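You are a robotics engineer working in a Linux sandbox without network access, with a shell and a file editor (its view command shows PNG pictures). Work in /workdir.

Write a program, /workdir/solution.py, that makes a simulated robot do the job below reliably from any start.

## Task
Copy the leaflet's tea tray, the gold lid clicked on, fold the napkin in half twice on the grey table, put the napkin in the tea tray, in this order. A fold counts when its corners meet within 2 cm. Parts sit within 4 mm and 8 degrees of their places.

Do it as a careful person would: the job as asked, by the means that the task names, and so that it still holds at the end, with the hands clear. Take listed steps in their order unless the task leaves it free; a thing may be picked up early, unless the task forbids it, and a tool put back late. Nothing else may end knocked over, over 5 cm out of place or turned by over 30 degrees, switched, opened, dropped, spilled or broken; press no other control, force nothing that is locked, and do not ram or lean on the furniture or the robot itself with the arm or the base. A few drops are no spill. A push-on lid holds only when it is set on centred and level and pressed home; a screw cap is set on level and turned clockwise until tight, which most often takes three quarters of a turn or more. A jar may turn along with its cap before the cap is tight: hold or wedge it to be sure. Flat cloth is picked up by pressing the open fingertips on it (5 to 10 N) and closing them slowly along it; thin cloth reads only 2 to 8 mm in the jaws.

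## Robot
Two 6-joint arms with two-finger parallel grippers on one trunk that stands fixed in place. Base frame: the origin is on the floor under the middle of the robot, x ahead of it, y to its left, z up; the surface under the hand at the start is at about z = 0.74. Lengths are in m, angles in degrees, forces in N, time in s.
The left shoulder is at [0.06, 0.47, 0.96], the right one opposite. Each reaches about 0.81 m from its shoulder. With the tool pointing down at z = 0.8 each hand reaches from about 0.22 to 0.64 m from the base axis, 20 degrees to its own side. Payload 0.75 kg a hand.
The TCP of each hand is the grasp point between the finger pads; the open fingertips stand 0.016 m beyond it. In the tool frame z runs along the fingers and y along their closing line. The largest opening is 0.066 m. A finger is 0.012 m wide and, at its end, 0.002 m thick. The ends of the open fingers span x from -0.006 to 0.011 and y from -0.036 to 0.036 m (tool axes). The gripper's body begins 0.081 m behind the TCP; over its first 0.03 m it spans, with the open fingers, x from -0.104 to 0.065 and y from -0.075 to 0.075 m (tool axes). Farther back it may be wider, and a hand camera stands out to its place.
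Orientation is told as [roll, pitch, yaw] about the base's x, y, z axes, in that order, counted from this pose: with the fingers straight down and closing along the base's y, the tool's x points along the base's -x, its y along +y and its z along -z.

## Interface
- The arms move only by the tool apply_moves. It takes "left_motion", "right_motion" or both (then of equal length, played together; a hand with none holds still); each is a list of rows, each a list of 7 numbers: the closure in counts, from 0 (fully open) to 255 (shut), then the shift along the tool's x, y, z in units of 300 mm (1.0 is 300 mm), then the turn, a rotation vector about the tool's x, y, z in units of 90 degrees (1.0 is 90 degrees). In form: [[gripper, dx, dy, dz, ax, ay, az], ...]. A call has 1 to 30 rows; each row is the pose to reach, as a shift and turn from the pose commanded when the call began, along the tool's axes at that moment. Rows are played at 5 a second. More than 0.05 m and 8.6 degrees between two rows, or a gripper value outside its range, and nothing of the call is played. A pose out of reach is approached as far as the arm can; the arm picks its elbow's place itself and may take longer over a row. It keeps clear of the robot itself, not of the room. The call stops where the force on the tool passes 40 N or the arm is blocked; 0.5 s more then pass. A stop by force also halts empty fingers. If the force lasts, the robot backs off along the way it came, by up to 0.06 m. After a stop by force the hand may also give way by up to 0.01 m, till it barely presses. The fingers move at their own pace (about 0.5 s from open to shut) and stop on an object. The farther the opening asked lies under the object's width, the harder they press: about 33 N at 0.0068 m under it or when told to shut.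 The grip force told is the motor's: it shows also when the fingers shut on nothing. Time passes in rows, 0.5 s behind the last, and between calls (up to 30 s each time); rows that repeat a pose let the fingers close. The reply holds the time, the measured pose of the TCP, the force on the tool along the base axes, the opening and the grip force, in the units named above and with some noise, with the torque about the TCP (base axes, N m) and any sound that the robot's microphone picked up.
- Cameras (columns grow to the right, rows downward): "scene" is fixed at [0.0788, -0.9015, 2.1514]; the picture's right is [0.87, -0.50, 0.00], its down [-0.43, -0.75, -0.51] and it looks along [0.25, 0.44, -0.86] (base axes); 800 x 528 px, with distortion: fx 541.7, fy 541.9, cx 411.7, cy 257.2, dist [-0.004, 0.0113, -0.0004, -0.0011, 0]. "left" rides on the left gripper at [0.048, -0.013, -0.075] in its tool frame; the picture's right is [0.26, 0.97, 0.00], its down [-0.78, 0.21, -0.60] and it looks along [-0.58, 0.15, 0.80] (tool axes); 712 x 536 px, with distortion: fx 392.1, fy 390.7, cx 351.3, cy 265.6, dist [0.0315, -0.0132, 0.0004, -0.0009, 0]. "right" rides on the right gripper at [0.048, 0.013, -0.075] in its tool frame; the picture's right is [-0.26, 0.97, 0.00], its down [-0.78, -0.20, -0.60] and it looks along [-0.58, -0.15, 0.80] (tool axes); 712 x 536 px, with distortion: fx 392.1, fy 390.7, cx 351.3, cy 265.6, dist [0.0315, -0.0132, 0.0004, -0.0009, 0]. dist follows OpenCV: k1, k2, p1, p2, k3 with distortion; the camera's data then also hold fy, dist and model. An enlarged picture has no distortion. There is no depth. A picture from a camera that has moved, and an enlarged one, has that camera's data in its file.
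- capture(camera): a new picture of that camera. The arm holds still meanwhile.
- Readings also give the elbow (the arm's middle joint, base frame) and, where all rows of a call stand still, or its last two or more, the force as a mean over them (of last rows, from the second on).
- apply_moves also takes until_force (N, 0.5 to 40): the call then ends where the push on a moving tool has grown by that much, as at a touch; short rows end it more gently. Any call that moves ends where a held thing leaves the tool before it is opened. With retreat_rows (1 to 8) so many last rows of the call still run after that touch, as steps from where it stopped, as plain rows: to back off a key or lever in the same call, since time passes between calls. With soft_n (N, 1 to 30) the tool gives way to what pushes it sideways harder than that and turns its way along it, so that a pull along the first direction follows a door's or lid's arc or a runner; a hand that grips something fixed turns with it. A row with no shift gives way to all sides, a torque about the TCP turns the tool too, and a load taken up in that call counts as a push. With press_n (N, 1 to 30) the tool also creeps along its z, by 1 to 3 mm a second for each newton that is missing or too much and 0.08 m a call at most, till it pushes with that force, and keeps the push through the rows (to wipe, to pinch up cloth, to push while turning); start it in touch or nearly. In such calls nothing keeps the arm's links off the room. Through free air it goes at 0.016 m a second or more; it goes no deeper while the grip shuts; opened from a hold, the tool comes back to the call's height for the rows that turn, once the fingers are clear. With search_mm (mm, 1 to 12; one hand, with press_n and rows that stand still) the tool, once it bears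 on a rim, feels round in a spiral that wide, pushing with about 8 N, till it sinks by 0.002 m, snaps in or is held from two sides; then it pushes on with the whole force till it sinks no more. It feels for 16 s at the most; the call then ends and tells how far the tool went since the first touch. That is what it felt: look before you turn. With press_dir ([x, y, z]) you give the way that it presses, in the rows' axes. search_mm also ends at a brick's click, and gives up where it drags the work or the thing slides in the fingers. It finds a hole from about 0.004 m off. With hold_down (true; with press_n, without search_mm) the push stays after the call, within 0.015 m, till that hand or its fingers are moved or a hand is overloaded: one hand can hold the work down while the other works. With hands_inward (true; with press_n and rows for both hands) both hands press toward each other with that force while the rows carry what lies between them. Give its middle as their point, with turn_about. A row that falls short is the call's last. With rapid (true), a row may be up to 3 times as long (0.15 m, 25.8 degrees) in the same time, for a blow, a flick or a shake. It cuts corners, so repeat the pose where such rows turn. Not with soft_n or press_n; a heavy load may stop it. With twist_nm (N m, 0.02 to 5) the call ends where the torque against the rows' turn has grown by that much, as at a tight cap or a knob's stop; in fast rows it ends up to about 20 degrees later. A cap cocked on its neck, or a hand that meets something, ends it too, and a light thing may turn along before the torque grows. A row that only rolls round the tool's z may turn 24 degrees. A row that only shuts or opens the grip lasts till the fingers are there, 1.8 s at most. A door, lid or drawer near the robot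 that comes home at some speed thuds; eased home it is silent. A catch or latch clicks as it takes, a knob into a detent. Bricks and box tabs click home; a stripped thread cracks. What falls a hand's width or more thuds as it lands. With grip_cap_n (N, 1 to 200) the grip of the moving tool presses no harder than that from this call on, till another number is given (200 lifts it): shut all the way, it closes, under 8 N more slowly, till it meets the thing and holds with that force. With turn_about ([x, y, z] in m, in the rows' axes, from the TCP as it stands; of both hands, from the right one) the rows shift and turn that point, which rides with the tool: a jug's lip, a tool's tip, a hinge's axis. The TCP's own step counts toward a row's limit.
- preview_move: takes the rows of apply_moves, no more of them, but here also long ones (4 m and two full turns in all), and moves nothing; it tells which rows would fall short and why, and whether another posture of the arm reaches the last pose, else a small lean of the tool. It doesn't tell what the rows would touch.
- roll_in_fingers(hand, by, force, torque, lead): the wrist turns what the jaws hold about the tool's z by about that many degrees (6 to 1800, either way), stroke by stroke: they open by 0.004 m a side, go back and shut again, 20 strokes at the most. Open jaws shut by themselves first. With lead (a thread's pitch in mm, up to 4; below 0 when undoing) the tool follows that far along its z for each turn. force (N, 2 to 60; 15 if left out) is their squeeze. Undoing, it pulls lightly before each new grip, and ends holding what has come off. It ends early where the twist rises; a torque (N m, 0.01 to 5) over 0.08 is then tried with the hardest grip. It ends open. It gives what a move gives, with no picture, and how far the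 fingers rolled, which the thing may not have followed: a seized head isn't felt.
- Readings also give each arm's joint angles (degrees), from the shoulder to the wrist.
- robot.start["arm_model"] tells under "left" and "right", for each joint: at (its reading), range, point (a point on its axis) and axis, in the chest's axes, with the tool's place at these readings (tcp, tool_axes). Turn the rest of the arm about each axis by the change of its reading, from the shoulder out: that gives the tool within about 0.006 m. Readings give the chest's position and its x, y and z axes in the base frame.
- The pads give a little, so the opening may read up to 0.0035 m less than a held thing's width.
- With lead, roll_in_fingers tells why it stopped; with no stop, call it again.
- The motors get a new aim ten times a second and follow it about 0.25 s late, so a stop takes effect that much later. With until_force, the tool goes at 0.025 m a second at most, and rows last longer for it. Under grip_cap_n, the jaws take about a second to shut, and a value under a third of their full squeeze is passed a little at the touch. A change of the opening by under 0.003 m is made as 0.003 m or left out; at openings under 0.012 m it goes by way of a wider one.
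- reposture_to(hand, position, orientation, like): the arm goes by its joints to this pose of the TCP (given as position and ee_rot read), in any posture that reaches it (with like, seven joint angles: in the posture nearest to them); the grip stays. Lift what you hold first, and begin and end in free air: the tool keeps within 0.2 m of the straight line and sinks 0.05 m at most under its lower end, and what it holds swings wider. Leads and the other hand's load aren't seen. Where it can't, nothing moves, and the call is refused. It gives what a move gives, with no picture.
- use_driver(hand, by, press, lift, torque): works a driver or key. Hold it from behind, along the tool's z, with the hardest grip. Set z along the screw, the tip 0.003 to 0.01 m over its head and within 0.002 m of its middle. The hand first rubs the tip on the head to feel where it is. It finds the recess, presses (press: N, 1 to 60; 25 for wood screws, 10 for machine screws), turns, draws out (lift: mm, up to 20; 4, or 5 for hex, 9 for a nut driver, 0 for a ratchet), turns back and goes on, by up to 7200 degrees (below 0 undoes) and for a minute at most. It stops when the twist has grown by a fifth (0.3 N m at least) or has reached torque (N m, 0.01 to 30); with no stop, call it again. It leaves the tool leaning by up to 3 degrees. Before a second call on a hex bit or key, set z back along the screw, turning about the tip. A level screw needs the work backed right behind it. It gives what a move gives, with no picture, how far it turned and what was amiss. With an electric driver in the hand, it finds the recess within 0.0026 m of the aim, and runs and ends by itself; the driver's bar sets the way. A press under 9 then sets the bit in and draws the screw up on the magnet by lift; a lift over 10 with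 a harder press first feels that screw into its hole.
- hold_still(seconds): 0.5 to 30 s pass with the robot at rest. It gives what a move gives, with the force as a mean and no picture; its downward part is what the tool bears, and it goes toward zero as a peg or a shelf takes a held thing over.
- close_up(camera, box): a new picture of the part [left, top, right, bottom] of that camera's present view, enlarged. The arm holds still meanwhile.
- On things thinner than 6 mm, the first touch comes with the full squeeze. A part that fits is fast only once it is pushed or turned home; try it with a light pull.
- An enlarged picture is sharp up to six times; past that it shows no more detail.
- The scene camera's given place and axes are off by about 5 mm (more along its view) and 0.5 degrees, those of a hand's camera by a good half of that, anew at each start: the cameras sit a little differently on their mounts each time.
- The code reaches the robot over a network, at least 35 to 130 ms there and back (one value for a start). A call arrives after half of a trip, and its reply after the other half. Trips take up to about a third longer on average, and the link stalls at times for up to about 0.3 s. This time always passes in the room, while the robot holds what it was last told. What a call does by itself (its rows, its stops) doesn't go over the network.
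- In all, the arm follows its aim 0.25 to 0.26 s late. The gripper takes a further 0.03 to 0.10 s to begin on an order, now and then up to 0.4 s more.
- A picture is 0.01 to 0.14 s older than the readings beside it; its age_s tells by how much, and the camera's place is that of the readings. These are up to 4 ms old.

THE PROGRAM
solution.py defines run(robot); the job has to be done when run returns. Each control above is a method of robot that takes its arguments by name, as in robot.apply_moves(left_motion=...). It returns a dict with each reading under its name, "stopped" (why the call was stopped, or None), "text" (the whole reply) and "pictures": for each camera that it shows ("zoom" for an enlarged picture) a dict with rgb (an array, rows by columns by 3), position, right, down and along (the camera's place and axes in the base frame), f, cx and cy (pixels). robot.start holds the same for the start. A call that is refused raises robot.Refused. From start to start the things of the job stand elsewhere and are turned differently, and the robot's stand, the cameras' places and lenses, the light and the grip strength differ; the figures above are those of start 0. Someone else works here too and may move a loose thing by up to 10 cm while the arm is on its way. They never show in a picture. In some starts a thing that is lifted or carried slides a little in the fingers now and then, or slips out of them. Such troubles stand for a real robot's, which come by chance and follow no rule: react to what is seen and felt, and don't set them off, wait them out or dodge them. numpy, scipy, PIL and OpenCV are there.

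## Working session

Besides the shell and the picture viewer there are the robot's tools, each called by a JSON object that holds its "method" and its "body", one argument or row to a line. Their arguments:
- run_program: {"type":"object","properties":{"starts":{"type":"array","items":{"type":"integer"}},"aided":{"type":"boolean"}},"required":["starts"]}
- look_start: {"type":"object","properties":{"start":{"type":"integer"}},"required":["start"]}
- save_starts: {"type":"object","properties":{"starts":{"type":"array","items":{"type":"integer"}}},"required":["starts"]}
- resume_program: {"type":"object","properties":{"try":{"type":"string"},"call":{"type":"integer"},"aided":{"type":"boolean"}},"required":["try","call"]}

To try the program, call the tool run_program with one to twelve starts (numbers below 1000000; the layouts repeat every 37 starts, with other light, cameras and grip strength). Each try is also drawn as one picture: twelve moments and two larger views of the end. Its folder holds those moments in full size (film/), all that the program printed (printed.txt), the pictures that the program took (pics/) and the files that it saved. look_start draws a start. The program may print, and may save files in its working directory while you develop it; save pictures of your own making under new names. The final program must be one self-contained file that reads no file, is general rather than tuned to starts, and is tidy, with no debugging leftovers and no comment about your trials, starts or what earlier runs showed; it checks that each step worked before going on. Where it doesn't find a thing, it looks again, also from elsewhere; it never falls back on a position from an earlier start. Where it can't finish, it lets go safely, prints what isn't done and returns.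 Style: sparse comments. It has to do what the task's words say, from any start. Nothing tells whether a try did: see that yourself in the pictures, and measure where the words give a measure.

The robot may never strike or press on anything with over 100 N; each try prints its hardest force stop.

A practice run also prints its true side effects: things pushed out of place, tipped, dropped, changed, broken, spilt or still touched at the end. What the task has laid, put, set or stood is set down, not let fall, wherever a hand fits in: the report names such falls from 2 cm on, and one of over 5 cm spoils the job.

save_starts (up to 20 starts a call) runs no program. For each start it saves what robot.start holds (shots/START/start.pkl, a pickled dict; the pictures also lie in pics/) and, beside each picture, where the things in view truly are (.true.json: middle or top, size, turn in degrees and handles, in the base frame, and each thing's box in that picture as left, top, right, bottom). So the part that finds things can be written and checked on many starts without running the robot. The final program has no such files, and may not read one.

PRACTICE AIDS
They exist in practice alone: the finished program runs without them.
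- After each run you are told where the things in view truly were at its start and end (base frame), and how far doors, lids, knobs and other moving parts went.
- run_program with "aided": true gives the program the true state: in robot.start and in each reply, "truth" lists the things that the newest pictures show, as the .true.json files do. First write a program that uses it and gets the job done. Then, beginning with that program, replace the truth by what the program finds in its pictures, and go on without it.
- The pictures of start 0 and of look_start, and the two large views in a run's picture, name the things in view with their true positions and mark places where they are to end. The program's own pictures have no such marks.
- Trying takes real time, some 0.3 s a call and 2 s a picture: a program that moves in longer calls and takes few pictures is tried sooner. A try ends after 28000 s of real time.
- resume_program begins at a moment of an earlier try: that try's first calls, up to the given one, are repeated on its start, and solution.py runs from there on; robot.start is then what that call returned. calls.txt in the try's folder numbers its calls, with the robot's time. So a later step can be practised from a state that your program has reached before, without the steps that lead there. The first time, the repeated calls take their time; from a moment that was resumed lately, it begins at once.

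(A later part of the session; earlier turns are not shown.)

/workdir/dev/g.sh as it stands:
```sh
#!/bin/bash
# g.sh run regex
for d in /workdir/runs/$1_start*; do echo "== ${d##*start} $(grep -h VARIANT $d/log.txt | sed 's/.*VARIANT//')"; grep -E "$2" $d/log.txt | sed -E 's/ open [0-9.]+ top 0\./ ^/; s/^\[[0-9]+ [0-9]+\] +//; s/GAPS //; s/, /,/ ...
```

{"method": "run_program", "body": {
  "starts": [12,49,86,123,160,197,234,271,308,345],
  "aided": true
}}

```text
start 12: the program ran to its end; ended at 237 s after 127 calls; force stops 0; side effects: none; picture: runs/033_start12/film.png
truly, at the start (base frame, m): small tea cup middle [0.302, 0.528, 0.767], turned -171.0 degrees; small tea cup middle [0.642, 0.343, 0.767], turned 64.0 degrees; honey pot middle [0.728, 0.306, 0.777], turned -121.0 degrees; honey pot lid middle [0.284, 0.393, 0.754], turned 155.0 degrees; tea caddy middle [0.428, 0.483, 0.773], turned 168.0 degrees; tea strainer middle [0.464, 0.576, 0.754], turned -94.0 degrees; caddy lid middle [0.5, 0.399, 0.748], turned -68.0 degrees; napkin middle [0.458, 0.088, 0.74], its own corners [[0.283, 0.267, 0.741], [0.283, -0.077, 0.741], [0.624, -0.084, 0.741], [0.625, 0.26, 0.741]], 100% lying open; grey table top [0.585, 0.06, 0.74], turned -90.0 degrees; tea tray top [0.396, -0.285, 0.746], turned -90.0 degrees; tea tray middle [0.44, -0.285, 0.749], turned -90.0 degrees
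truly, at the end (base frame, m): small tea cup middle [0.302, 0.528, 0.767], turned -171.0 degrees; small tea cup middle [0.642, 0.343, 0.767], turned 64.0 degrees; honey pot middle [0.728, 0.306, 0.777], turned -121.0 degrees; honey pot lid middle [0.284, 0.393, 0.754], turned 155.0 degrees; tea caddy middle [0.428, 0.483, 0.773], turned 168.0 degrees; tea strainer middle [0.464, 0.576, 0.754], turned -94.0 degrees; caddy lid middle [0.5, 0.399, 0.748], turned -68.0 degrees; napkin middle [0.405, 0.009, 0.745], its own corners [[0.511, 0.043, 0.742], [0.454, 0.087, 0.74], [0.485, 0.106, 0.741], [0.489, 0.107, 0.741]], 29% lying open; grey table top [0.585, 0.06, 0.74], turned -90.0 degrees; tea tray top [0.396, -0.285, 0.746], turned -90.0 degrees; tea tray middle [0.44, -0.285, 0.749], turned -90.0 degrees; tea tray leaflet middle [0.783, -0.22, 0.873], turned -79.0 degrees

start 49: the program ran to its end; ended at 257 s after 128 calls; force stops 0; side effects: none; picture: runs/033_start49/film.png
truly, at the start (base frame, m): small tea cup middle [0.302, 0.528, 0.767], turned -171.0 degrees; small tea cup middle [0.642, 0.343, 0.767], turned 64.0 degrees; honey pot middle [0.728, 0.306, 0.777], turned -121.0 degrees; honey pot lid middle [0.284, 0.393, 0.754], turned 155.0 degrees; tea caddy middle [0.428, 0.483, 0.773], turned 168.0 degrees; tea strainer middle [0.464, 0.576, 0.754], turned -94.0 degrees; caddy lid middle [0.5, 0.399, 0.748], turned -68.0 degrees; napkin middle [0.458, 0.088, 0.74], its own corners [[0.283, 0.267, 0.741], [0.283, -0.077, 0.741], [0.624, -0.084, 0.741], [0.625, 0.26, 0.741]], 100% lying open; grey table top [0.585, 0.06, 0.74], turned -90.0 degrees; tea tray top [0.396, -0.285, 0.746], turned -90.0 degrees; tea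 tray middle [0.44, -0.285, 0.749], turned -90.0 degrees
truly, at the end (base frame, m): small tea cup middle [0.302, 0.528, 0.767], turned -171.0 degrees; small tea cup middle [0.642, 0.343, 0.767], turned 64.0 degrees; honey pot middle [0.728, 0.306, 0.777], turned -121.0 degrees; tea caddy middle [0.428, 0.483, 0.773], turned 168.0 degrees; tea strainer middle [0.464, 0.576, 0.754], turned -94.0 degrees; caddy lid middle [0.5, 0.399, 0.748], turned -68.0 degrees; napkin middle [0.404, 0.012, 0.745], its own corners [[0.494, 0.072, 0.742], [0.48, 0.056, 0.741], [0.487, 0.105, 0.741], [0.486, 0.11, 0.741]], 29% lying open; grey table top [0.585, 0.06, 0.74], turned -90.0 degrees; tea tray top [0.396, -0.285, 0.746], turned -90.0 degrees; tea tray middle [0.44, -0.285, 0.749], turned -90.0 degrees; tea tray leaflet middle [0.783, -0.22, 0.873], turned -79.0 degrees

start 86: the program ran to its end; ended at 269 s after 135 calls; force stops 0; side effects: none; picture: runs/033_start86/film.png
truly, at the start (base frame, m): small tea cup middle [0.302, 0.528, 0.767], turned -171.0 degrees; small tea cup middle [0.642, 0.343, 0.767], turned 64.0 degrees; honey pot middle [0.728, 0.306, 0.777], turned -121.0 degrees; honey pot lid middle [0.284, 0.393, 0.754], turned 155.0 degrees; tea caddy middle [0.428, 0.484, 0.773], turned 168.0 degrees; tea strainer middle [0.464, 0.576, 0.754], turned -94.0 degrees; caddy lid middle [0.5, 0.4, 0.748], turned -68.0 degrees; napkin middle [0.458, 0.088, 0.74], its own corners [[0.283, 0.267, 0.741], [0.283, -0.076, 0.741], [0.624, -0.083, 0.741], [0.624, 0.26, 0.741]], 100% lying open; grey table top [0.585, 0.06, 0.74], turned -90.0 degrees; tea tray top [0.397, -0.285, 0.746], turned -90.0 degrees; tea tray middle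 [0.44, -0.285, 0.749], turned -90.0 degrees
truly, at the end (base frame, m): small tea cup middle [0.302, 0.528, 0.767], turned -171.0 degrees; small tea cup middle [0.642, 0.343, 0.767], turned 64.0 degrees; honey pot middle [0.728, 0.306, 0.777], turned -121.0 degrees; honey pot lid middle [0.284, 0.393, 0.754], turned 155.0 degrees; tea caddy middle [0.428, 0.484, 0.773], turned 168.0 degrees; tea strainer middle [0.464, 0.576, 0.754], turned -94.0 degrees; caddy lid middle [0.5, 0.4, 0.748], turned -68.0 degrees; napkin middle [0.416, 0.006, 0.748], its own corners [[0.527, 0.032, 0.741], [0.411, 0.063, 0.74], [0.505, 0.098, 0.741], [0.505, 0.1, 0.742]], 30% lying open; grey table top [0.585, 0.06, 0.74], turned -90.0 degrees; tea tray top [0.397, -0.285, 0.746], turned -90.0 degrees; tea tray middle [0.44, -0.285, 0.749], turned -90.0 degrees; tea tray leaflet middle [0.783, -0.22, 0.873], turned -79.0 degrees

start 123: the program ran to its end; ended at 262 s after 126 calls; force stops 0; side effects: none; picture: runs/033_start123/film.png
truly, at the start (base frame, m): small tea cup middle [0.302, 0.528, 0.767], turned -171.0 degrees; small tea cup middle [0.642, 0.343, 0.767], turned 64.0 degrees; honey pot middle [0.728, 0.306, 0.777], turned -121.0 degrees; honey pot lid middle [0.284, 0.393, 0.754], turned 155.0 degrees; tea caddy middle [0.428, 0.483, 0.773], turned 168.0 degrees; tea strainer middle [0.464, 0.576, 0.754], turned -94.0 degrees; caddy lid middle [0.5, 0.399, 0.748], turned -68.0 degrees; napkin middle [0.458, 0.088, 0.74], its own corners [[0.283, 0.267, 0.741], [0.283, -0.077, 0.741], [0.624, -0.084, 0.741], [0.625, 0.26, 0.741]], 100% lying open; grey table top [0.585, 0.06, 0.74], turned -90.0 degrees; tea tray top [0.396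, -0.285, 0.746], turned -90.0 degrees; tea tray middle [0.44, -0.285, 0.749], turned -90.0 degrees
truly, at the end (base frame, m): small tea cup middle [0.302, 0.528, 0.767], turned -171.0 degrees; small tea cup middle [0.642, 0.343, 0.767], turned 64.0 degrees; honey pot middle [0.728, 0.306, 0.777], turned -121.0 degrees; honey pot lid middle [0.284, 0.393, 0.754], turned 155.0 degrees; tea strainer middle [0.464, 0.576, 0.754], turned -94.0 degrees; caddy lid middle [0.5, 0.399, 0.748], turned -68.0 degrees; napkin middle [0.404, 0.005, 0.746], its own corners [[0.503, 0.061, 0.741], [0.48, 0.039, 0.74], [0.489, 0.099, 0.741], [0.491, 0.101, 0.741]], 29% lying open; grey table top [0.585, 0.06, 0.74], turned -90.0 degrees; tea tray top [0.396, -0.285, 0.746], turned -90.0 degrees; tea tray middle [0.44, -0.285, 0.749], turned -90.0 degrees; tea tray leaflet middle [0.783, -0.22, 0.873], turned -79.0 degrees

start 160: the program ran to its end; ended at 193 s after 100 calls; force stops 0; side effects: tea napkin is still touched; picture: runs/033_start160/film.png
truly, at the start (base frame, m): small tea cup middle [0.302, 0.528, 0.767], turned -171.0 degrees; small tea cup middle [0.642, 0.343, 0.767], turned 64.0 degrees; honey pot middle [0.728, 0.306, 0.777], turned -121.0 degrees; honey pot lid middle [0.284, 0.393, 0.754], turned 155.0 degrees; tea caddy middle [0.428, 0.484, 0.773], turned 168.0 degrees; tea strainer middle [0.464, 0.576, 0.754], turned -94.0 degrees; caddy lid middle [0.5, 0.4, 0.748], turned -68.0 degrees; napkin middle [0.458, 0.088, 0.74], its own corners [[0.283, 0.267, 0.741], [0.283, -0.076, 0.741], [0.624, -0.083, 0.741], [0.624, 0.26, 0.741]], 100% lying open; grey table top [0.585, 0.06, 0.74], turned -90.0 degrees; tea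 tray top [0.397, -0.285, 0.746], turned -90.0 degrees; tea tray middle [0.44, -0.285, 0.749], turned -90.0 degrees
truly, at the end (base frame, m): small tea cup middle [0.302, 0.528, 0.767], turned -171.0 degrees; small tea cup middle [0.642, 0.343, 0.767], turned 64.0 degrees; honey pot middle [0.728, 0.306, 0.777], turned -121.0 degrees; honey pot lid middle [0.284, 0.393, 0.754], turned 155.0 degrees; tea caddy middle [0.428, 0.484, 0.773], turned 168.0 degrees; tea strainer middle [0.464, 0.576, 0.754], turned -94.0 degrees; caddy lid middle [0.5, 0.4, 0.748], turned -68.0 degrees; napkin middle [0.357, 0.001, 0.81], its own corners [[0.401, 0.069, 0.741], [0.37, 0.047, 0.741], [0.398, 0.099, 0.741], [0.396, 0.087, 0.742]], 13% lying open; grey table top [0.585, 0.06, 0.74], turned -90.0 degrees; tea tray top [0.397, -0.285, 0.746], turned -90.0 degrees; tea tray middle [0.44, -0.285, 0.749], turned -90.0 degrees
^^^^^^^^^^^^^^^^^^^^^^^^^^^^^^^^^^^^^^^^^^^^^^^^^^^^^^^^^^^^^^^^^^^^^^^^^^^^^^^^^^^^^^^^^^^^^^^^
  File "solution.py", line 706, in send
    reply = arm.note(arm.robot.apply_moves(**rows, **options))
                     ~~~~~~~~~~~~~~~~~~~~~^^^^^^^^^^^^^^^^^^^
  File "solution.py", line 1516, in f
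    r=getattr(s.r,name)(**kw); s.add(name,kw,r)
    return self._answer()
           ~~~~~~~~~~~~^^
Refused: row 1 steps farther than a row can; nothing moved

start 197: the program ran to its end; ended at 195 s after 107 calls; force stops 0; side effects: tea napkin is still touched; picture: runs/033_start197/film.png
truly, at the start (base frame, m): small tea cup middle [0.302, 0.528, 0.767], turned -171.0 degrees; small tea cup middle [0.642, 0.343, 0.767], turned 64.0 degrees; honey pot middle [0.728, 0.306, 0.777], turned -121.0 degrees; honey pot lid middle [0.284, 0.393, 0.754], turned 155.0 degrees; tea caddy middle [0.428, 0.484, 0.773], turned 168.0 degrees; tea strainer middle [0.464, 0.576, 0.754], turned -94.0 degrees; caddy lid middle [0.5, 0.4, 0.748], turned -68.0 degrees; napkin middle [0.458, 0.088, 0.74], its own corners [[0.283, 0.267, 0.741], [0.283, -0.076, 0.741], [0.624, -0.083, 0.741], [0.624, 0.26, 0.741]], 100% lying open; grey table top [0.585, 0.06, 0.74], turned -90.0 degrees; tea tray top [0.397, -0.285, 0.746], turned -90.0 degrees; tea tray middle [0.44, -0.285, 0.749], turned -90.0 degrees
truly, at the end (base frame, m): small tea cup middle [0.302, 0.528, 0.767], turned -171.0 degrees; small tea cup middle [0.642, 0.343, 0.767], turned 64.0 degrees; honey pot middle [0.728, 0.306, 0.777], turned -121.0 degrees; honey pot lid middle [0.284, 0.393, 0.754], turned 155.0 degrees; tea caddy middle [0.428, 0.484, 0.773], turned 168.0 degrees; tea strainer middle [0.464, 0.576, 0.754], turned -94.0 degrees; caddy lid middle [0.5, 0.4, 0.748], turned -68.0 degrees; napkin middle [0.364, -0.002, 0.808], its own corners [[0.412, 0.046, 0.741], [0.345, 0.032, 0.741], [0.407, 0.099, 0.741], [0.407, 0.099, 0.742]], 15% lying open; grey table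 top [0.585, 0.06, 0.74], turned -90.0 degrees; tea tray top [0.397, -0.285, 0.746], turned -90.0 degrees; tea tray middle [0.44, -0.285, 0.749], turned -90.0 degrees
^^^^^^^^^^^^^^^^^^^^^^^^^^^^^^^^^^^^^^^^^^^^^^^^^^^^^^^^^^^^^^^^^^^^^^^^^^^^^^^^^^^^^^^^^^^^^^^^
  File "solution.py", line 706, in send
    reply = arm.note(arm.robot.apply_moves(**rows, **options))
                     ~~~~~~~~~~~~~~~~~~~~~^^^^^^^^^^^^^^^^^^^
  File "solution.py", line 1516, in f
    r=getattr(s.r,name)(**kw); s.add(name,kw,r)
    return self._answer()
           ~~~~~~~~~~~~^^
Refused: row 1 steps farther than a row can; nothing moved

start 234: the program ran to its end; ended at 231 s after 126 calls; force stops 1, the hardest at 40 N; side effects: none; picture: runs/033_start234/film.png
truly, at the start (base frame, m): small tea cup middle [0.302, 0.528, 0.767], turned -171.0 degrees; small tea cup middle [0.642, 0.343, 0.767], turned 64.0 degrees; honey pot middle [0.728, 0.306, 0.777], turned -121.0 degrees; honey pot lid middle [0.284, 0.393, 0.754], turned 155.0 degrees; tea caddy middle [0.428, 0.483, 0.773], turned 168.0 degrees; tea strainer middle [0.464, 0.576, 0.754], turned -94.0 degrees; caddy lid middle [0.5, 0.399, 0.748], turned -68.0 degrees; napkin middle [0.458, 0.088, 0.74], its own corners [[0.283, 0.267, 0.741], [0.283, -0.077, 0.741], [0.624, -0.084, 0.741], [0.625, 0.26, 0.741]], 100% lying open; grey table top [0.585, 0.06, 0.74], turned -90.0 degrees; tea tray top [0.396, -0.285, 0.746], turned -90.0 degrees; tea tray middle [0.44, -0.285, 0.749], turned -90.0 degrees
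truly, at the end (base frame, m): small tea cup middle [0.302, 0.528, 0.767], turned -171.0 degrees; small tea cup middle [0.642, 0.343, 0.767], turned 64.0 degrees; honey pot middle [0.728, 0.306, 0.777], turned -121.0 degrees; tea caddy middle [0.428, 0.483, 0.773], turned 168.0 degrees; tea strainer middle [0.464, 0.576, 0.754], turned -94.0 degrees; caddy lid middle [0.5, 0.399, 0.748], turned -68.0 degrees; napkin middle [0.386, -0.039, 0.756], its own corners [[0.33, -0.035, 0.742], [0.294, -0.031, 0.755], [0.336, -0.009, 0.741], [0.342, -0.011, 0.741]], 23% lying open; grey table top [0.585, 0.06, 0.74], turned -90.0 degrees; tea tray top [0.396, -0.285, 0.746], turned -90.0 degrees; tea tray middle [0.44, -0.285, 0.749], turned -90.0 degrees; tea tray leaflet middle [0.783, -0.22, 0.873], turned -79.0 degrees

start 271: the program ran to its end; ended at 227 s after 119 calls; force stops 0; side effects: none; picture: runs/033_start271/film.png
truly, at the start (base frame, m): small tea cup middle [0.302, 0.528, 0.767], turned -171.0 degrees; small tea cup middle [0.642, 0.343, 0.767], turned 64.0 degrees; honey pot middle [0.728, 0.306, 0.777], turned -121.0 degrees; honey pot lid middle [0.284, 0.393, 0.754], turned 155.0 degrees; tea caddy middle [0.428, 0.483, 0.773], turned 168.0 degrees; tea strainer middle [0.464, 0.576, 0.754], turned -94.0 degrees; caddy lid middle [0.5, 0.399, 0.748], turned -68.0 degrees; napkin middle [0.458, 0.088, 0.74], its own corners [[0.283, 0.267, 0.741], [0.283, -0.077, 0.741], [0.624, -0.084, 0.741], [0.625, 0.26, 0.741]], 100% lying open; grey table top [0.585, 0.06, 0.74], turned -90.0 degrees; tea tray top [0.396, -0.285, 0.746], turned -90.0 degrees; tea tray middle [0.44, -0.285, 0.749], turned -90.0 degrees
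truly, at the end (base frame, m): small tea cup middle [0.302, 0.528, 0.767], turned -171.0 degrees; small tea cup middle [0.642, 0.343, 0.767], turned 64.0 degrees; honey pot middle [0.728, 0.306, 0.777], turned -121.0 degrees; tea caddy middle [0.428, 0.483, 0.773], turned 168.0 degrees; tea strainer middle [0.464, 0.576, 0.754], turned -94.0 degrees; caddy lid middle [0.5, 0.399, 0.748], turned -68.0 degrees; napkin middle [0.407, 0.01, 0.746], its own corners [[0.334, 0.054, 0.74], [0.334, 0.064, 0.752], [0.326, 0.111, 0.743], [0.335, 0.114, 0.741]], 30% lying open; grey table top [0.585, 0.06, 0.74], turned -90.0 degrees; tea tray top [0.396, -0.285, 0.746], turned -90.0 degrees; tea tray middle [0.44, -0.285, 0.749], turned -90.0 degrees; tea tray leaflet middle [0.783, -0.22, 0.873], turned -79.0 degrees

start 308: the program ran to its end; ended at 218 s after 112 calls; force stops 0; side effects: none; picture: runs/033_start308/film.png
truly, at the start (base frame, m): small tea cup middle [0.302, 0.528, 0.767], turned -171.0 degrees; small tea cup middle [0.642, 0.343, 0.767], turned 64.0 degrees; honey pot middle [0.728, 0.306, 0.777], turned -121.0 degrees; tea caddy middle [0.428, 0.483, 0.773], turned 168.0 degrees; tea strainer middle [0.464, 0.576, 0.754], turned -94.0 degrees; caddy lid middle [0.5, 0.399, 0.748], turned -68.0 degrees; napkin middle [0.458, 0.088, 0.74], its own corners [[0.283, 0.267, 0.741], [0.283, -0.077, 0.741], [0.624, -0.084, 0.741], [0.625, 0.26, 0.741]], 100% lying open; grey table top [0.585, 0.06, 0.74], turned -90.0 degrees; tea tray top [0.396, -0.285, 0.746], turned -90.0 degrees
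truly, at the end (base frame, m): small tea cup middle [0.302, 0.528, 0.767], turned -171.0 degrees; small tea cup middle [0.642, 0.343, 0.767], turned 64.0 degrees; honey pot middle [0.728, 0.306, 0.777], turned -121.0 degrees; honey pot lid middle [0.284, 0.393, 0.754], turned 155.0 degrees; tea strainer middle [0.464, 0.576, 0.754], turned -94.0 degrees; caddy lid middle [0.5, 0.399, 0.748], turned -68.0 degrees; napkin middle [0.406, 0.02, 0.748], its own corners [[0.495, 0.098, 0.742], [0.473, 0.087, 0.74], [0.5, 0.097, 0.741], [0.474, 0.095, 0.742]], 27% lying open; grey table top [0.585, 0.06, 0.74], turned -90.0 degrees; tea tray top [0.396, -0.285, 0.746], turned -90.0 degrees; tea tray middle [0.44, -0.285, 0.749], turned -90.0 degrees; tea tray leaflet middle [0.783, -0.22, 0.873], turned -79.0 degrees

start 345: the program ran to its end; ended at 255 s after 127 calls; force stops 0; side effects: none; picture: runs/033_start345/film.png
truly, at the start (base frame, m): small tea cup middle [0.302, 0.528, 0.767], turned -171.0 degrees; small tea cup middle [0.642, 0.343, 0.767], turned 64.0 degrees; honey pot middle [0.728, 0.306, 0.777], turned -121.0 degrees; honey pot lid middle [0.284, 0.393, 0.754], turned 155.0 degrees; tea caddy middle [0.428, 0.483, 0.773], turned 168.0 degrees; tea strainer middle [0.464, 0.576, 0.754], turned -94.0 degrees; caddy lid middle [0.5, 0.399, 0.748], turned -68.0 degrees; napkin middle [0.458, 0.088, 0.74], its own corners [[0.283, 0.267, 0.741], [0.283, -0.077, 0.741], [0.624, -0.084, 0.741], [0.625, 0.26, 0.741]], 100% lying open; grey table top [0.585, 0.06, 0.74], turned -90.0 degrees; tea tray top [0.396, -0.285, 0.746], turned -90.0 degrees
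truly, at the end (base frame, m): small tea cup middle [0.302, 0.528, 0.767], turned -171.0 degrees; small tea cup middle [0.642, 0.343, 0.767], turned 64.0 degrees; honey pot middle [0.728, 0.306, 0.777], turned -121.0 degrees; honey pot lid middle [0.284, 0.393, 0.754], turned 155.0 degrees; tea strainer middle [0.464, 0.576, 0.754], turned -94.0 degrees; caddy lid middle [0.5, 0.399, 0.748], turned -68.0 degrees; napkin middle [0.418, 0.018, 0.747], its own corners [[0.356, 0.107, 0.741], [0.332, 0.089, 0.748], [0.313, 0.083, 0.741], [0.358, 0.107, 0.742]], 30% lying open; grey table top [0.585, 0.06, 0.74], turned -90.0 degrees; tea tray top [0.396, -0.285, 0.746], turned -90.0 degrees; tea tray middle [0.44, -0.285, 0.749], turned -90.0 degrees; tea tray leaflet middle [0.783, -0.22, 0.873], turned -79.0 degrees
```

```bash
cd /workdir; dev/g.sh 033 "GAPS|seen|middles|PINCH 2|STOPPED|SHORT" 100 | grep -v "VARIANT\|2 pressed"
```

```text
== 12  {'door': False, 'x': 0.02, 'lean': 26, 'inset': 0.003, 'delta': -0.004, 'last': 'toward'}
1 laid [[-33,-7,0],[-32,-9,-1],[-6,-342,1],[-5,-344,0]] ^769
1 pressed [[-35,-7,-1],[-32,-8,-1],[-11,-343,0],[-8,-344,0]] ^757
1 opened [[-30,-7,0],[-31,-7,-1],[-3,-338,1],[-4,-338,0]] ^753
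FOLD 1 [[-31,-7,0],[-31,-7,-1],[-5,-339,1],[-5,-339,0]] ^756
SPUN [[-12,32,0],[-12,30,-1],[-338,-34,1],[-338,-36,0]] ^756
middles [[408,109],[438,-67]] [415,100]
pressed seen 6
pressed seen 3.6
2 pinched [[-17,36,0],[-10,31,-1],[-310,-36,1],[-303,-41,0]] ^771
PINCH 2 [0.0038,0.0035]
2 lifted [[-12,34,0],[-12,31,-1],[-272,-31,1],[-272,-34,0]] ^81
2 hang [[-13,44,3],[-4,34,-10],[-28,7,14],[-19,-3,1]] ^922
2 laid -1 10 [[-10,48,0],[38,18,0],[-66,20,0],[-18,-10,0]] ^784
2 hang [[-25,51,10],[-4,26,-12],[-28,16,22],[-7,-9,0]] ^921
2 laid 1 10 [[5,49,0],[-8,24,-1],[11,20,2],[-2,-5,1]] ^787
2 hang [[-24,58,6],[-5,23,-13],[-25,34,20],[-6,-1,1]] ^92
2 laid -1 30 [[-22,64,0],[31,19,1],[-57,44,-1],[-4,-1,0]] ^78
call 118 SHORT left hand out of reach,approached as far as the arm can: row 17 (row 17: joint 6 at i
FOLD 2 [[-22,64,-1],[31,19,1],[-57,44,-2],[-4,-1,0]] ^78
== 123  {'door': False, 'x': 0.025, 'lean': 38, 'inset': 0.003, 'delta': -0.004, 'last': 'toward'}
1 laid [[-27,-3,0],[-32,-4,-1],[-15,-342,1],[-20,-343,0]] ^769
1 pressed [[-17,-3,0],[-32,-3,-1],[-18,-341,1],[-33,-341,0]] ^757
1 opened [[-14,-3,0],[-30,-2,-1],[-26,-340,1],[-42,-339,0]] ^758
FOLD 1 [[-15,-3,0],[-31,-2,-1],[-26,-340,1],[-42,-339,0]] ^759
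SPUN [[-5,22,0],[-5,30,-1],[-342,-3,1],[-342,5,0]] ^755
middles [[424,106],[436,-78]] [425,90]
pressed seen 4.6
pressed seen 3
2 pinched [[-9,27,0],[-6,34,-1],[-307,-4,1],[-304,3,0]] ^773
PINCH 2 [0.002,0.005]
2 lifted [[-8,27,0],[-6,33,-1],[-278,-7,1],[-276,-1,0]] ^805
2 hang [[-9,42,4],[10,50,4],[-28,-10,0],[-9,-2,0]] ^92
2 laid -1 10 [[-11,44,1],[14,46,1],[-26,-10,-1],[-1,-8,-1]] ^786
2 hang [[-10,39,6],[16,55,5],[-27,-18,0],[-1,-2,-1]] ^917
2 laid 1 10 [[2,37,0],[11,57,0],[-12,-12,1],[-3,8,1]] ^771
2 hang [[-3,41,4],[9,59,4],[-25,-17,0],[-13,1,0]] ^921
call 111 SHORT left hand out of reach,approached as far as the arm can: row 7 (row 7: joint 6 at its
2 laid -1 30 [[-12,41,0],[10,60,1],[-24,-21,-1],[-2,-2,0]] ^786
call 116 SHORT left hand out of reach,approached as far as the arm can: row 26 (row 26: the arm woul
FOLD 2 [[-12,40,0],[9,60,1],[-23,-22,-1],[-2,-2,0]] ^774
== 160  {'door': False, 'x': 0.02, 'lean': 26, 'inset': 0.003, 'delta': -0.004, 'last': 'away'}
1 laid [[-29,-5,0],[-31,-7,-1],[-14,-342,1],[-16,-344,0]] ^769
1 pressed [[-11,-7,0],[-31,-6,-1],[-15,-342,1],[-35,-341,0]] ^756
1 opened [[-9,-7,0],[-29,-5,-1],[-20,-340,1],[-40,-338,0]] ^757
FOLD 1 [[-9,-7,0],[-28,-4,-1],[-22,-341,1],[-41,-338,0]] ^767
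SPUN [[-7,15,0],[-7,29,-1],[-340,-13,1],[-340,1,0]] ^761
middles [[425,103],[436,-76]] [426,88]
pressed seen 3.6
2 pinched [[-11,22,0],[-6,33,-1],[-310,-15,1],[-305,-4,0]] ^775
PINCH 2 [0.004,0.004]
2 lifted [[-10,21,0],[-6,33,-1],[-279,-16,1],[-275,-4,0]] ^806
2 hang [[-14,19,2],[-4,45,4],[-29,-12,-3],[-19,14,-1]] ^921
2 laid -1 30 [[-7,19,0],[3,50,0],[-8,-20,-1],[2,11,-1]] ^769
call 97 SHORT left hand out of reach,approached as far as the arm can: row 12 (row 12: joint 6 at it
call 98 SHORT left hand out of reach,approached as far as the arm can: row 2 (row 2: joint 6 at its 
2 hang [[-5,18,1],[28,52,0],[-31,-22,0],[2,12,-1]] ^899
== 197  {'door': False, 'x': 0.025, 'lean': 26, 'inset': 0.003, 'delta': -0.004, 'last': 'away'}
1 laid [[-33,-8,0],[-32,-9,-1],[-4,-342,1],[-3,-343,0]] ^769
1 pressed [[-34,-8,0],[-32,-9,-1],[-12,-343,1],[-10,-344,0]] ^757
1 opened [[-31,-8,0],[-30,-9,-1],[-7,-337,1],[-6,-338,0]] ^753
FOLD 1 [[-31,-8,0],[-30,-8,-1],[-7,-338,1],[-6,-338,0]] ^755
SPUN [[-15,33,0],[-13,29,-1],[-337,-35,1],[-335,-39,0]] ^756
middles [[406,114],[438,-61]] [414,105]
pressed seen 5.2
pressed seen 3.2
2 pinched [[-10,35,0],[-14,32,-1],[-300,-36,1],[-304,-39,0]] ^773
PINCH 2 [0.0047,0.0053]
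2 lifted [[-4,35,-1],[-18,33,-1],[-257,-26,0],[-271,-28,0]] ^809
2 hang [[2,51,1],[22,61,-5],[-52,-4,6],[-32,6,0]] ^924
2 laid -1 30 [[-5,53,0],[27,74,1],[-32,-21,-2],[0,0,-1]] ^769
call 104 SHORT left hand out of reach,approached as far as the arm can: row 11 (row 11: joint 6 at i
call 105 SHORT left hand out of reach,approached as far as the arm can: row 2 (row 2: joint 6 at its
2 hang [[-5,53,1],[62,67,0],[-67,-14,0],[0,0,-1]] ^898
== 234  {'door': False, 'x': 0.02, 'lean': 38, 'inset': 0.003, 'delta': -0.004, 'last': 'away'}
1 laid [[-30,-6,0],[-32,-7,-1],[-4,-343,1],[-6,-344,0]] ^77
1 pressed [[-30,-6,0],[-32,-7,-1],[-8,-343,1],[-10,-344,0]] ^758
1 opened [[-25,-7,0],[-28,-5,-1],[-7,-342,1],[-10,-340,0]] ^753
FOLD 1 [[-26,-7,0],[-28,-4,-1],[-9,-343,1],[-11,-340,0]] ^752
SPUN [[-10,27,0],[-9,27,-1],[-341,-26,1],[-340,-26,0]] ^755
middles [[414,108],[439,-74]] [421,97]
pressed seen 4.6
pressed seen 3.4
call 88 STOPPED stopped in row 7 (left hand): the force on the tool passed its limit at 40 N (the re
2 pinched [[-18,31,0],[-13,27,-1],[-311,-45,1],[-306,-49,0]] ^771
PINCH 2 [0.0012,0.0055]
2 lifted [[-16,30,0],[-14,27,-1],[-281,-46,1],[-279,-49,0]] ^807
2 hang [[-3,41,7],[-12,55,6],[-31,-13,1],[-40,1,0]] ^924
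call 101 SHORT left hand out of reach,approached as far as the arm can: row 7 (row 7: the arm can't 
2 laid -1 30 [[-6,41,-1],[10,53,0],[-15,-12,-2],[1,0,-1]] ^801
2 hang [[-16,40,0],[20,59,0],[-44,-13,0],[-8,6,0]] ^915
2 laid -1 10 [[-9,43,-1],[3,54,0],[-13,-8,-2],[-1,3,-1]] ^772
call 110 STOPPED stopped in row 10 (left hand): the held thing left the tool; the commanded pose is 
2 hang [[23,22,-1],[52,31,1],[-29,-9,-3],[0,0,-1]] ^917
2 laid 1 10 [[12,24,-1],[41,22,-15],[-35,4,14],[-6,2,0]] ^773
FOLD 2 [[12,24,-1],[42,22,-14],[-36,4,13],[-6,2,0]] ^774
== 271  {'door': False, 'x': 0.025, 'lean': 38, 'inset': 0.003, 'delta': -0.004, 'last': 'away'}
1 laid [[-31,-6,0],[-33,-7,-1],[1,-342,1],[-1,-343,0]] ^77
1 pressed [[-32,-7,0],[-32,-7,-1],[-7,-343,1],[-7,-343,0]] ^758
1 opened [[-30,-7,0],[-30,-7,-1],[-6,-337,1],[-6,-337,0]] ^754
FOLD 1 [[-30,-7,0],[-30,-6,-1],[-7,-339,1],[-7,-338,0]] ^754
SPUN [[-13,33,0],[-11,30,-1],[-341,-28,1],[-339,-31,0]] ^755
middles [[408,116],[433,-63]] [414,106]
pressed seen 2.6
2 pinched [[-19,36,0],[-14,33,-1],[-312,-34,1],[-307,-37,0]] ^772
PINCH 2 [0.0017,0.0042]
2 lifted [[-16,34,0],[-17,33,-1],[-271,-40,1],[-272,-41,0]] ^806
2 hang [[-11,55,9],[4,39,-10],[-40,11,16],[-25,-5,-3]] ^918
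call 94 SHORT left hand out of reach,approached as far as the arm can: row 7 (row 7: the arm can't t
2 laid -1 30 [[-17,58,0],[79,28,0],[-100,20,0],[-4,-10,0]] ^8
2 hang [[-5,59,0],[14,46,-11],[-35,20,11],[-16,7,0]] ^908
2 laid -1 10 [[-18,64,0],[41,27,0],[-72,28,0],[-13,-9,0]] ^774
2 hang [[-14,63,5],[19,53,-9],[-34,5,12],[-1,-5,-2]] ^913
2 laid 1 10 [[2,60,1],[-6,48,-11],[-3,11,13],[-11,-1,1]] ^772
FOLD 2 [[1,60,1],[-8,47,-9],[0,10,12],[-9,-3,2]] ^773
== 308  {'door': True, 'x': 0.02, 'lean': 22, 'inset': 0.01, 'delta': 0.004, 'last': 'toward'}
1 laid [[9,-9,0],[7,-9,0],[-9,-343,0],[-11,-343,0]] ^77
FOLD 1 [[9,-9,0],[7,-9,0],[-9,-343,0],[-11,-343,0]] ^757
SPUN [[-9,-8,0],[-8,-8,0],[-342,-24,0],[-341,-24,0]] ^756
middles [[427,98],[437,-68]] [422,84]
pressed seen 11.5
2 pinched [[-15,-4,0],[-8,-5,0],[-299,-18,0],[-292,-19,0]] ^764
PINCH 2 [0.005,0.0054]
2 lifted [[-15,-2,0],[-9,-3,-1],[-270,-7,1],[-264,-8,0]] ^808
2 hang [[-3,0,15],[9,8,-5],[-57,4,8],[-45,12,-12]] ^926
2 laid -1 10 [[-22,-6,0],[35,1,-1],[-104,-12,0],[-47,-5,-1]] ^778
2 hang [[-4,-5,17],[19,11,-3],[-36,-17,-10],[-13,-1,-30]] ^922
2 laid 1 10 [[-4,-23,0],[1,14,-1],[-76,-14,1],[-71,23,0]] ^78
2 hang [[-6,-6,15],[-1,12,-3],[-38,-11,-9],[-33,7,-27]] ^925
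2 laid -1 30 [[-21,-3,0],[27,11,1],[-21,-12,-2],[27,2,-1]] ^786
FOLD 2 [[-21,-3,0],[27,10,1],[-22,-11,-2],[26,2,-1]] ^782
== 345  {'door': True, 'x': 0.025, 'lean': 22, 'inset': 0.01, 'delta': 0.004, 'last': 'away'}
1 laid [[2,-9,-1],[8,-9,0],[-9,-343,-1],[-3,-343,0]] ^768
FOLD 1 [[2,-9,-1],[8,-10,0],[-9,-343,-1],[-3,-344,0]] ^755
SPUN [[-8,-3,-1],[-9,-9,0],[-340,-29,-1],[-341,-35,0]] ^757
middles [[425,109],[436,-55]] [418,96]
pressed seen 11.9
pressed seen 10.3
2 pinched [[-17,3,0],[-6,-5,0],[-297,-25,0],[-286,-33,0]] ^788
PINCH 2 [0.004,0.0044]
2 lifted [[-18,2,0],[-6,-5,0],[-264,-29,0],[-252,-36,0]] ^81
2 hang [[-16,-2,16],[-11,-15,-16],[-19,-15,2],[-14,-28,-30]] ^924
2 laid -1 30 [[-17,5,0],[64,-15,4],[-85,-15,-1],[-4,-35,3]] ^775
2 hang [[-17,1,13],[32,-16,-20],[-38,-17,4],[11,-34,-29]] ^925
2 laid -1 10 [[-16,2,0],[91,-5,0],[-75,-29,0],[32,-36,0]] ^777
2 hang [[-17,0,13],[30,-13,-24],[-33,-19,10],[14,-32,-27]] ^924
2 laid 1 10 [[2,0,1],[-20,-7,-9],[-23,-17,9],[-45,-24,-1]] ^777
FOLD 2 [[2,0,1],[-19,-6,-7],[-24,-18,7],[-45,-24,-1]] ^769
== 49  {'door': False, 'x': 0.025, 'lean': 26, 'inset': 0.003, 'delta': -0.004, 'last': 'toward'}
1 laid [[-31,-8,0],[-33,-9,-1],[-8,-342,1],[-10,-343,0]] ^769
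1 pressed [[-31,-9,0],[-32,-8,-1],[-10,-344,1],[-11,-343,0]] ^758
1 opened [[-29,-8,0],[-29,-8,-1],[-6,-342,1],[-6,-342,0]] ^75
FOLD 1 [[-29,-8,0],[-29,-9,-1],[-8,-342,1],[-8,-343,0]] ^755
SPUN [[-12,30,0],[-12,28,-1],[-342,-33,1],[-342,-35,0]] ^755
middles [[408,120],[436,-62]] [417,106]
pressed seen -1.2
pressed seen 2.8
2 pinched [[-16,34,0],[-7,31,-1],[-310,-41,1],[-301,-44,0]] ^771
PINCH 2 [0.0022,0.002]
2 lifted [[-14,33,-1],[-8,31,-1],[-279,-31,0],[-273,-33,0]] ^808
2 hang [[-7,41,5],[-4,48,3],[-27,-14,0],[-24,-7,-2]] ^918
2 laid -1 10 [[-9,42,-1],[11,47,1],[-19,-14,-2],[1,-9,0]] ^774
2 hang [[1,43,10],[10,52,5],[-31,-13,2],[-22,-4,-3]] ^919
2 laid 1 10 [[4,43,0],[9,53,-1],[-10,-9,2],[-5,1,1]] ^773
2 hang [[-2,41,4],[4,48,3],[-19,-10,0],[-13,-3,-1]] ^914
2 laid -1 30 [[-9,39,-1],[7,49,0],[-14,-15,-1],[2,-5,0]] ^774
call 117 SHORT left hand out of reach,approached as far as the arm can: row 17 (row 17: joint 6 at i
FOLD 2 [[-8,38,-1],[7,49,0],[-14,-16,-1],[1,-5,0]] ^775
== 86  {'door': False, 'x': 0.02, 'lean': 38, 'inset': 0.003, 'delta': -0.004, 'last': 'toward'}
1 laid [[-33,-7,0],[-31,-8,-1],[0,-343,1],[2,-344,0]] ^77
1 pressed [[-33,-7,0],[-30,-8,-1],[-4,-343,1],[-1,-344,0]] ^758
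1 opened [[-32,-6,0],[-30,-8,-1],[-9,-341,1],[-7,-343,0]] ^754
FOLD 1 [[-32,-6,0],[-30,-8,-1],[-11,-341,1],[-9,-343,0]] ^755
SPUN [[-14,33,-1],[-12,28,-1],[-338,-42,0],[-336,-47,0]] ^755
middles [[410,111],[442,-66]] [415,100]
pressed seen 4.6
pressed seen 5
pressed seen 0.6
2 pinched [[-20,38,0],[-16,30,-1],[-314,-48,1],[-310,-56,0]] ^768
PINCH 2 [0.0061,0.0054]
2 lifted [[-22,36,0],[-15,31,-1],[-276,-48,1],[-269,-53,0]] ^808
2 hang [[-7,48,8],[8,32,-9],[-39,16,15],[-24,0,-2]] ^92
2 laid -1 10 [[-13,52,1],[85,35,1],[-99,16,-1],[-1,-1,-1]] ^778
2 hang [[-3,54,9],[39,33,-13],[-45,21,20],[-3,0,-2]] ^917
2 laid 1 10 [[12,55,0],[-9,34,-1],[11,27,2],[-10,6,1]] ^781
2 hang [[-4,66,7],[5,31,-14],[-30,34,20],[-21,-1,-1]] ^922
call 120 SHORT left hand out of reach,approached as far as the arm can: row 7 (row 7: the arm can't 
2 laid -1 30 [[-20,69,0],[94,34,1],[-114,32,-1],[0,-3,0]] ^799
call 125 SHORT left hand out of reach,approached as far as the arm can: row 29 (row 29: the arm woul
FOLD 2 [[-22,68,1],[94,35,1],[-116,31,-1],[0,-2,-1]] ^779
```

```bash
cd /workdir && cat dev/pk.py | head -30; for s in 12 49 86 123 160 197 234 271 308 345; do grep "PINCH 2" runs/032_start$s/log.txt | tail -1 | awk -v s=$s '{gsub(/\[/,"",$1); printf "032_%s:%s ", s, $1}'; done > /tmp/spec; cat /tmp/spec; python dev/pk.py dev/n046.jpg 5 390 230,60,470,240 $(cat /tmp/spec)
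```

```text
import sys,pickle,cv2,numpy as np
# pk.py out cols width crop(x0,y0,x1,y1 or -) run:lo-hi[:cam] ...
out,cols,w,crop=sys.argv[1],int(sys.argv[2]),int(sys.argv[3]),sys.argv[4]; ims=[]
for spec in sys.argv[5:]:
    p=spec.split(':'); L=pickle.load(open('/workdir/runs/%s/log.pkl'%p[0].replace('_','_start'),'rb'))
    ns=[n for r in p[1].split(',') for n in range(int(r.split('-')[0]),int(r.split('-')[-1])+1)]
    for name,kw,d,l in L:
        if d.get('n') in ns and name in('capture','close_up'):
            for c,pic in d['pictures'].items():
                if len(p)>2 and c[0] not in p[2]: continue
                im=cv2.imdecode(np.frombuffer(pic['rgb'],np.uint8),1)[:,:,::-1]
                if crop!='-' and c!='zoom': x0,y0,x1,y1=map(int,crop.split(',')); im=im[y0:y1,x0:x1]
                h=int(w*.75); s=min(w/im.shape[1],h/im.shape[0]); im=cv2.resize(im,None,fx=s,fy=s,interpolation=cv2.INTER_AREA if s<1 else cv2.INTER_CUBIC)
                t=np.zeros((h,w,3),np.uint8); t[:min(h,im.shape[0]),:min(w,im.shape[1])]=im[:h,:w]; cv2.putText(t,'%s %d %s'%(p[0],d['n'],c[0]),(4,14),0,.45,(255,0,0),1); ims.append(t)
while len(ims)%cols: ims.append(np.zeros_like(ims[0]))
cv2.imwrite(out,np.vstack([np.hstack(ims[i:i+cols]) for i in range(0,len(ims),cols)]),[1,90]); print(len(ims))
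032_12:82 032_49:94 032_86:81 032_123:98 032_160:84 032_197:82 032_234:83 032_271:83 032_308:83 032_345:88 10
```

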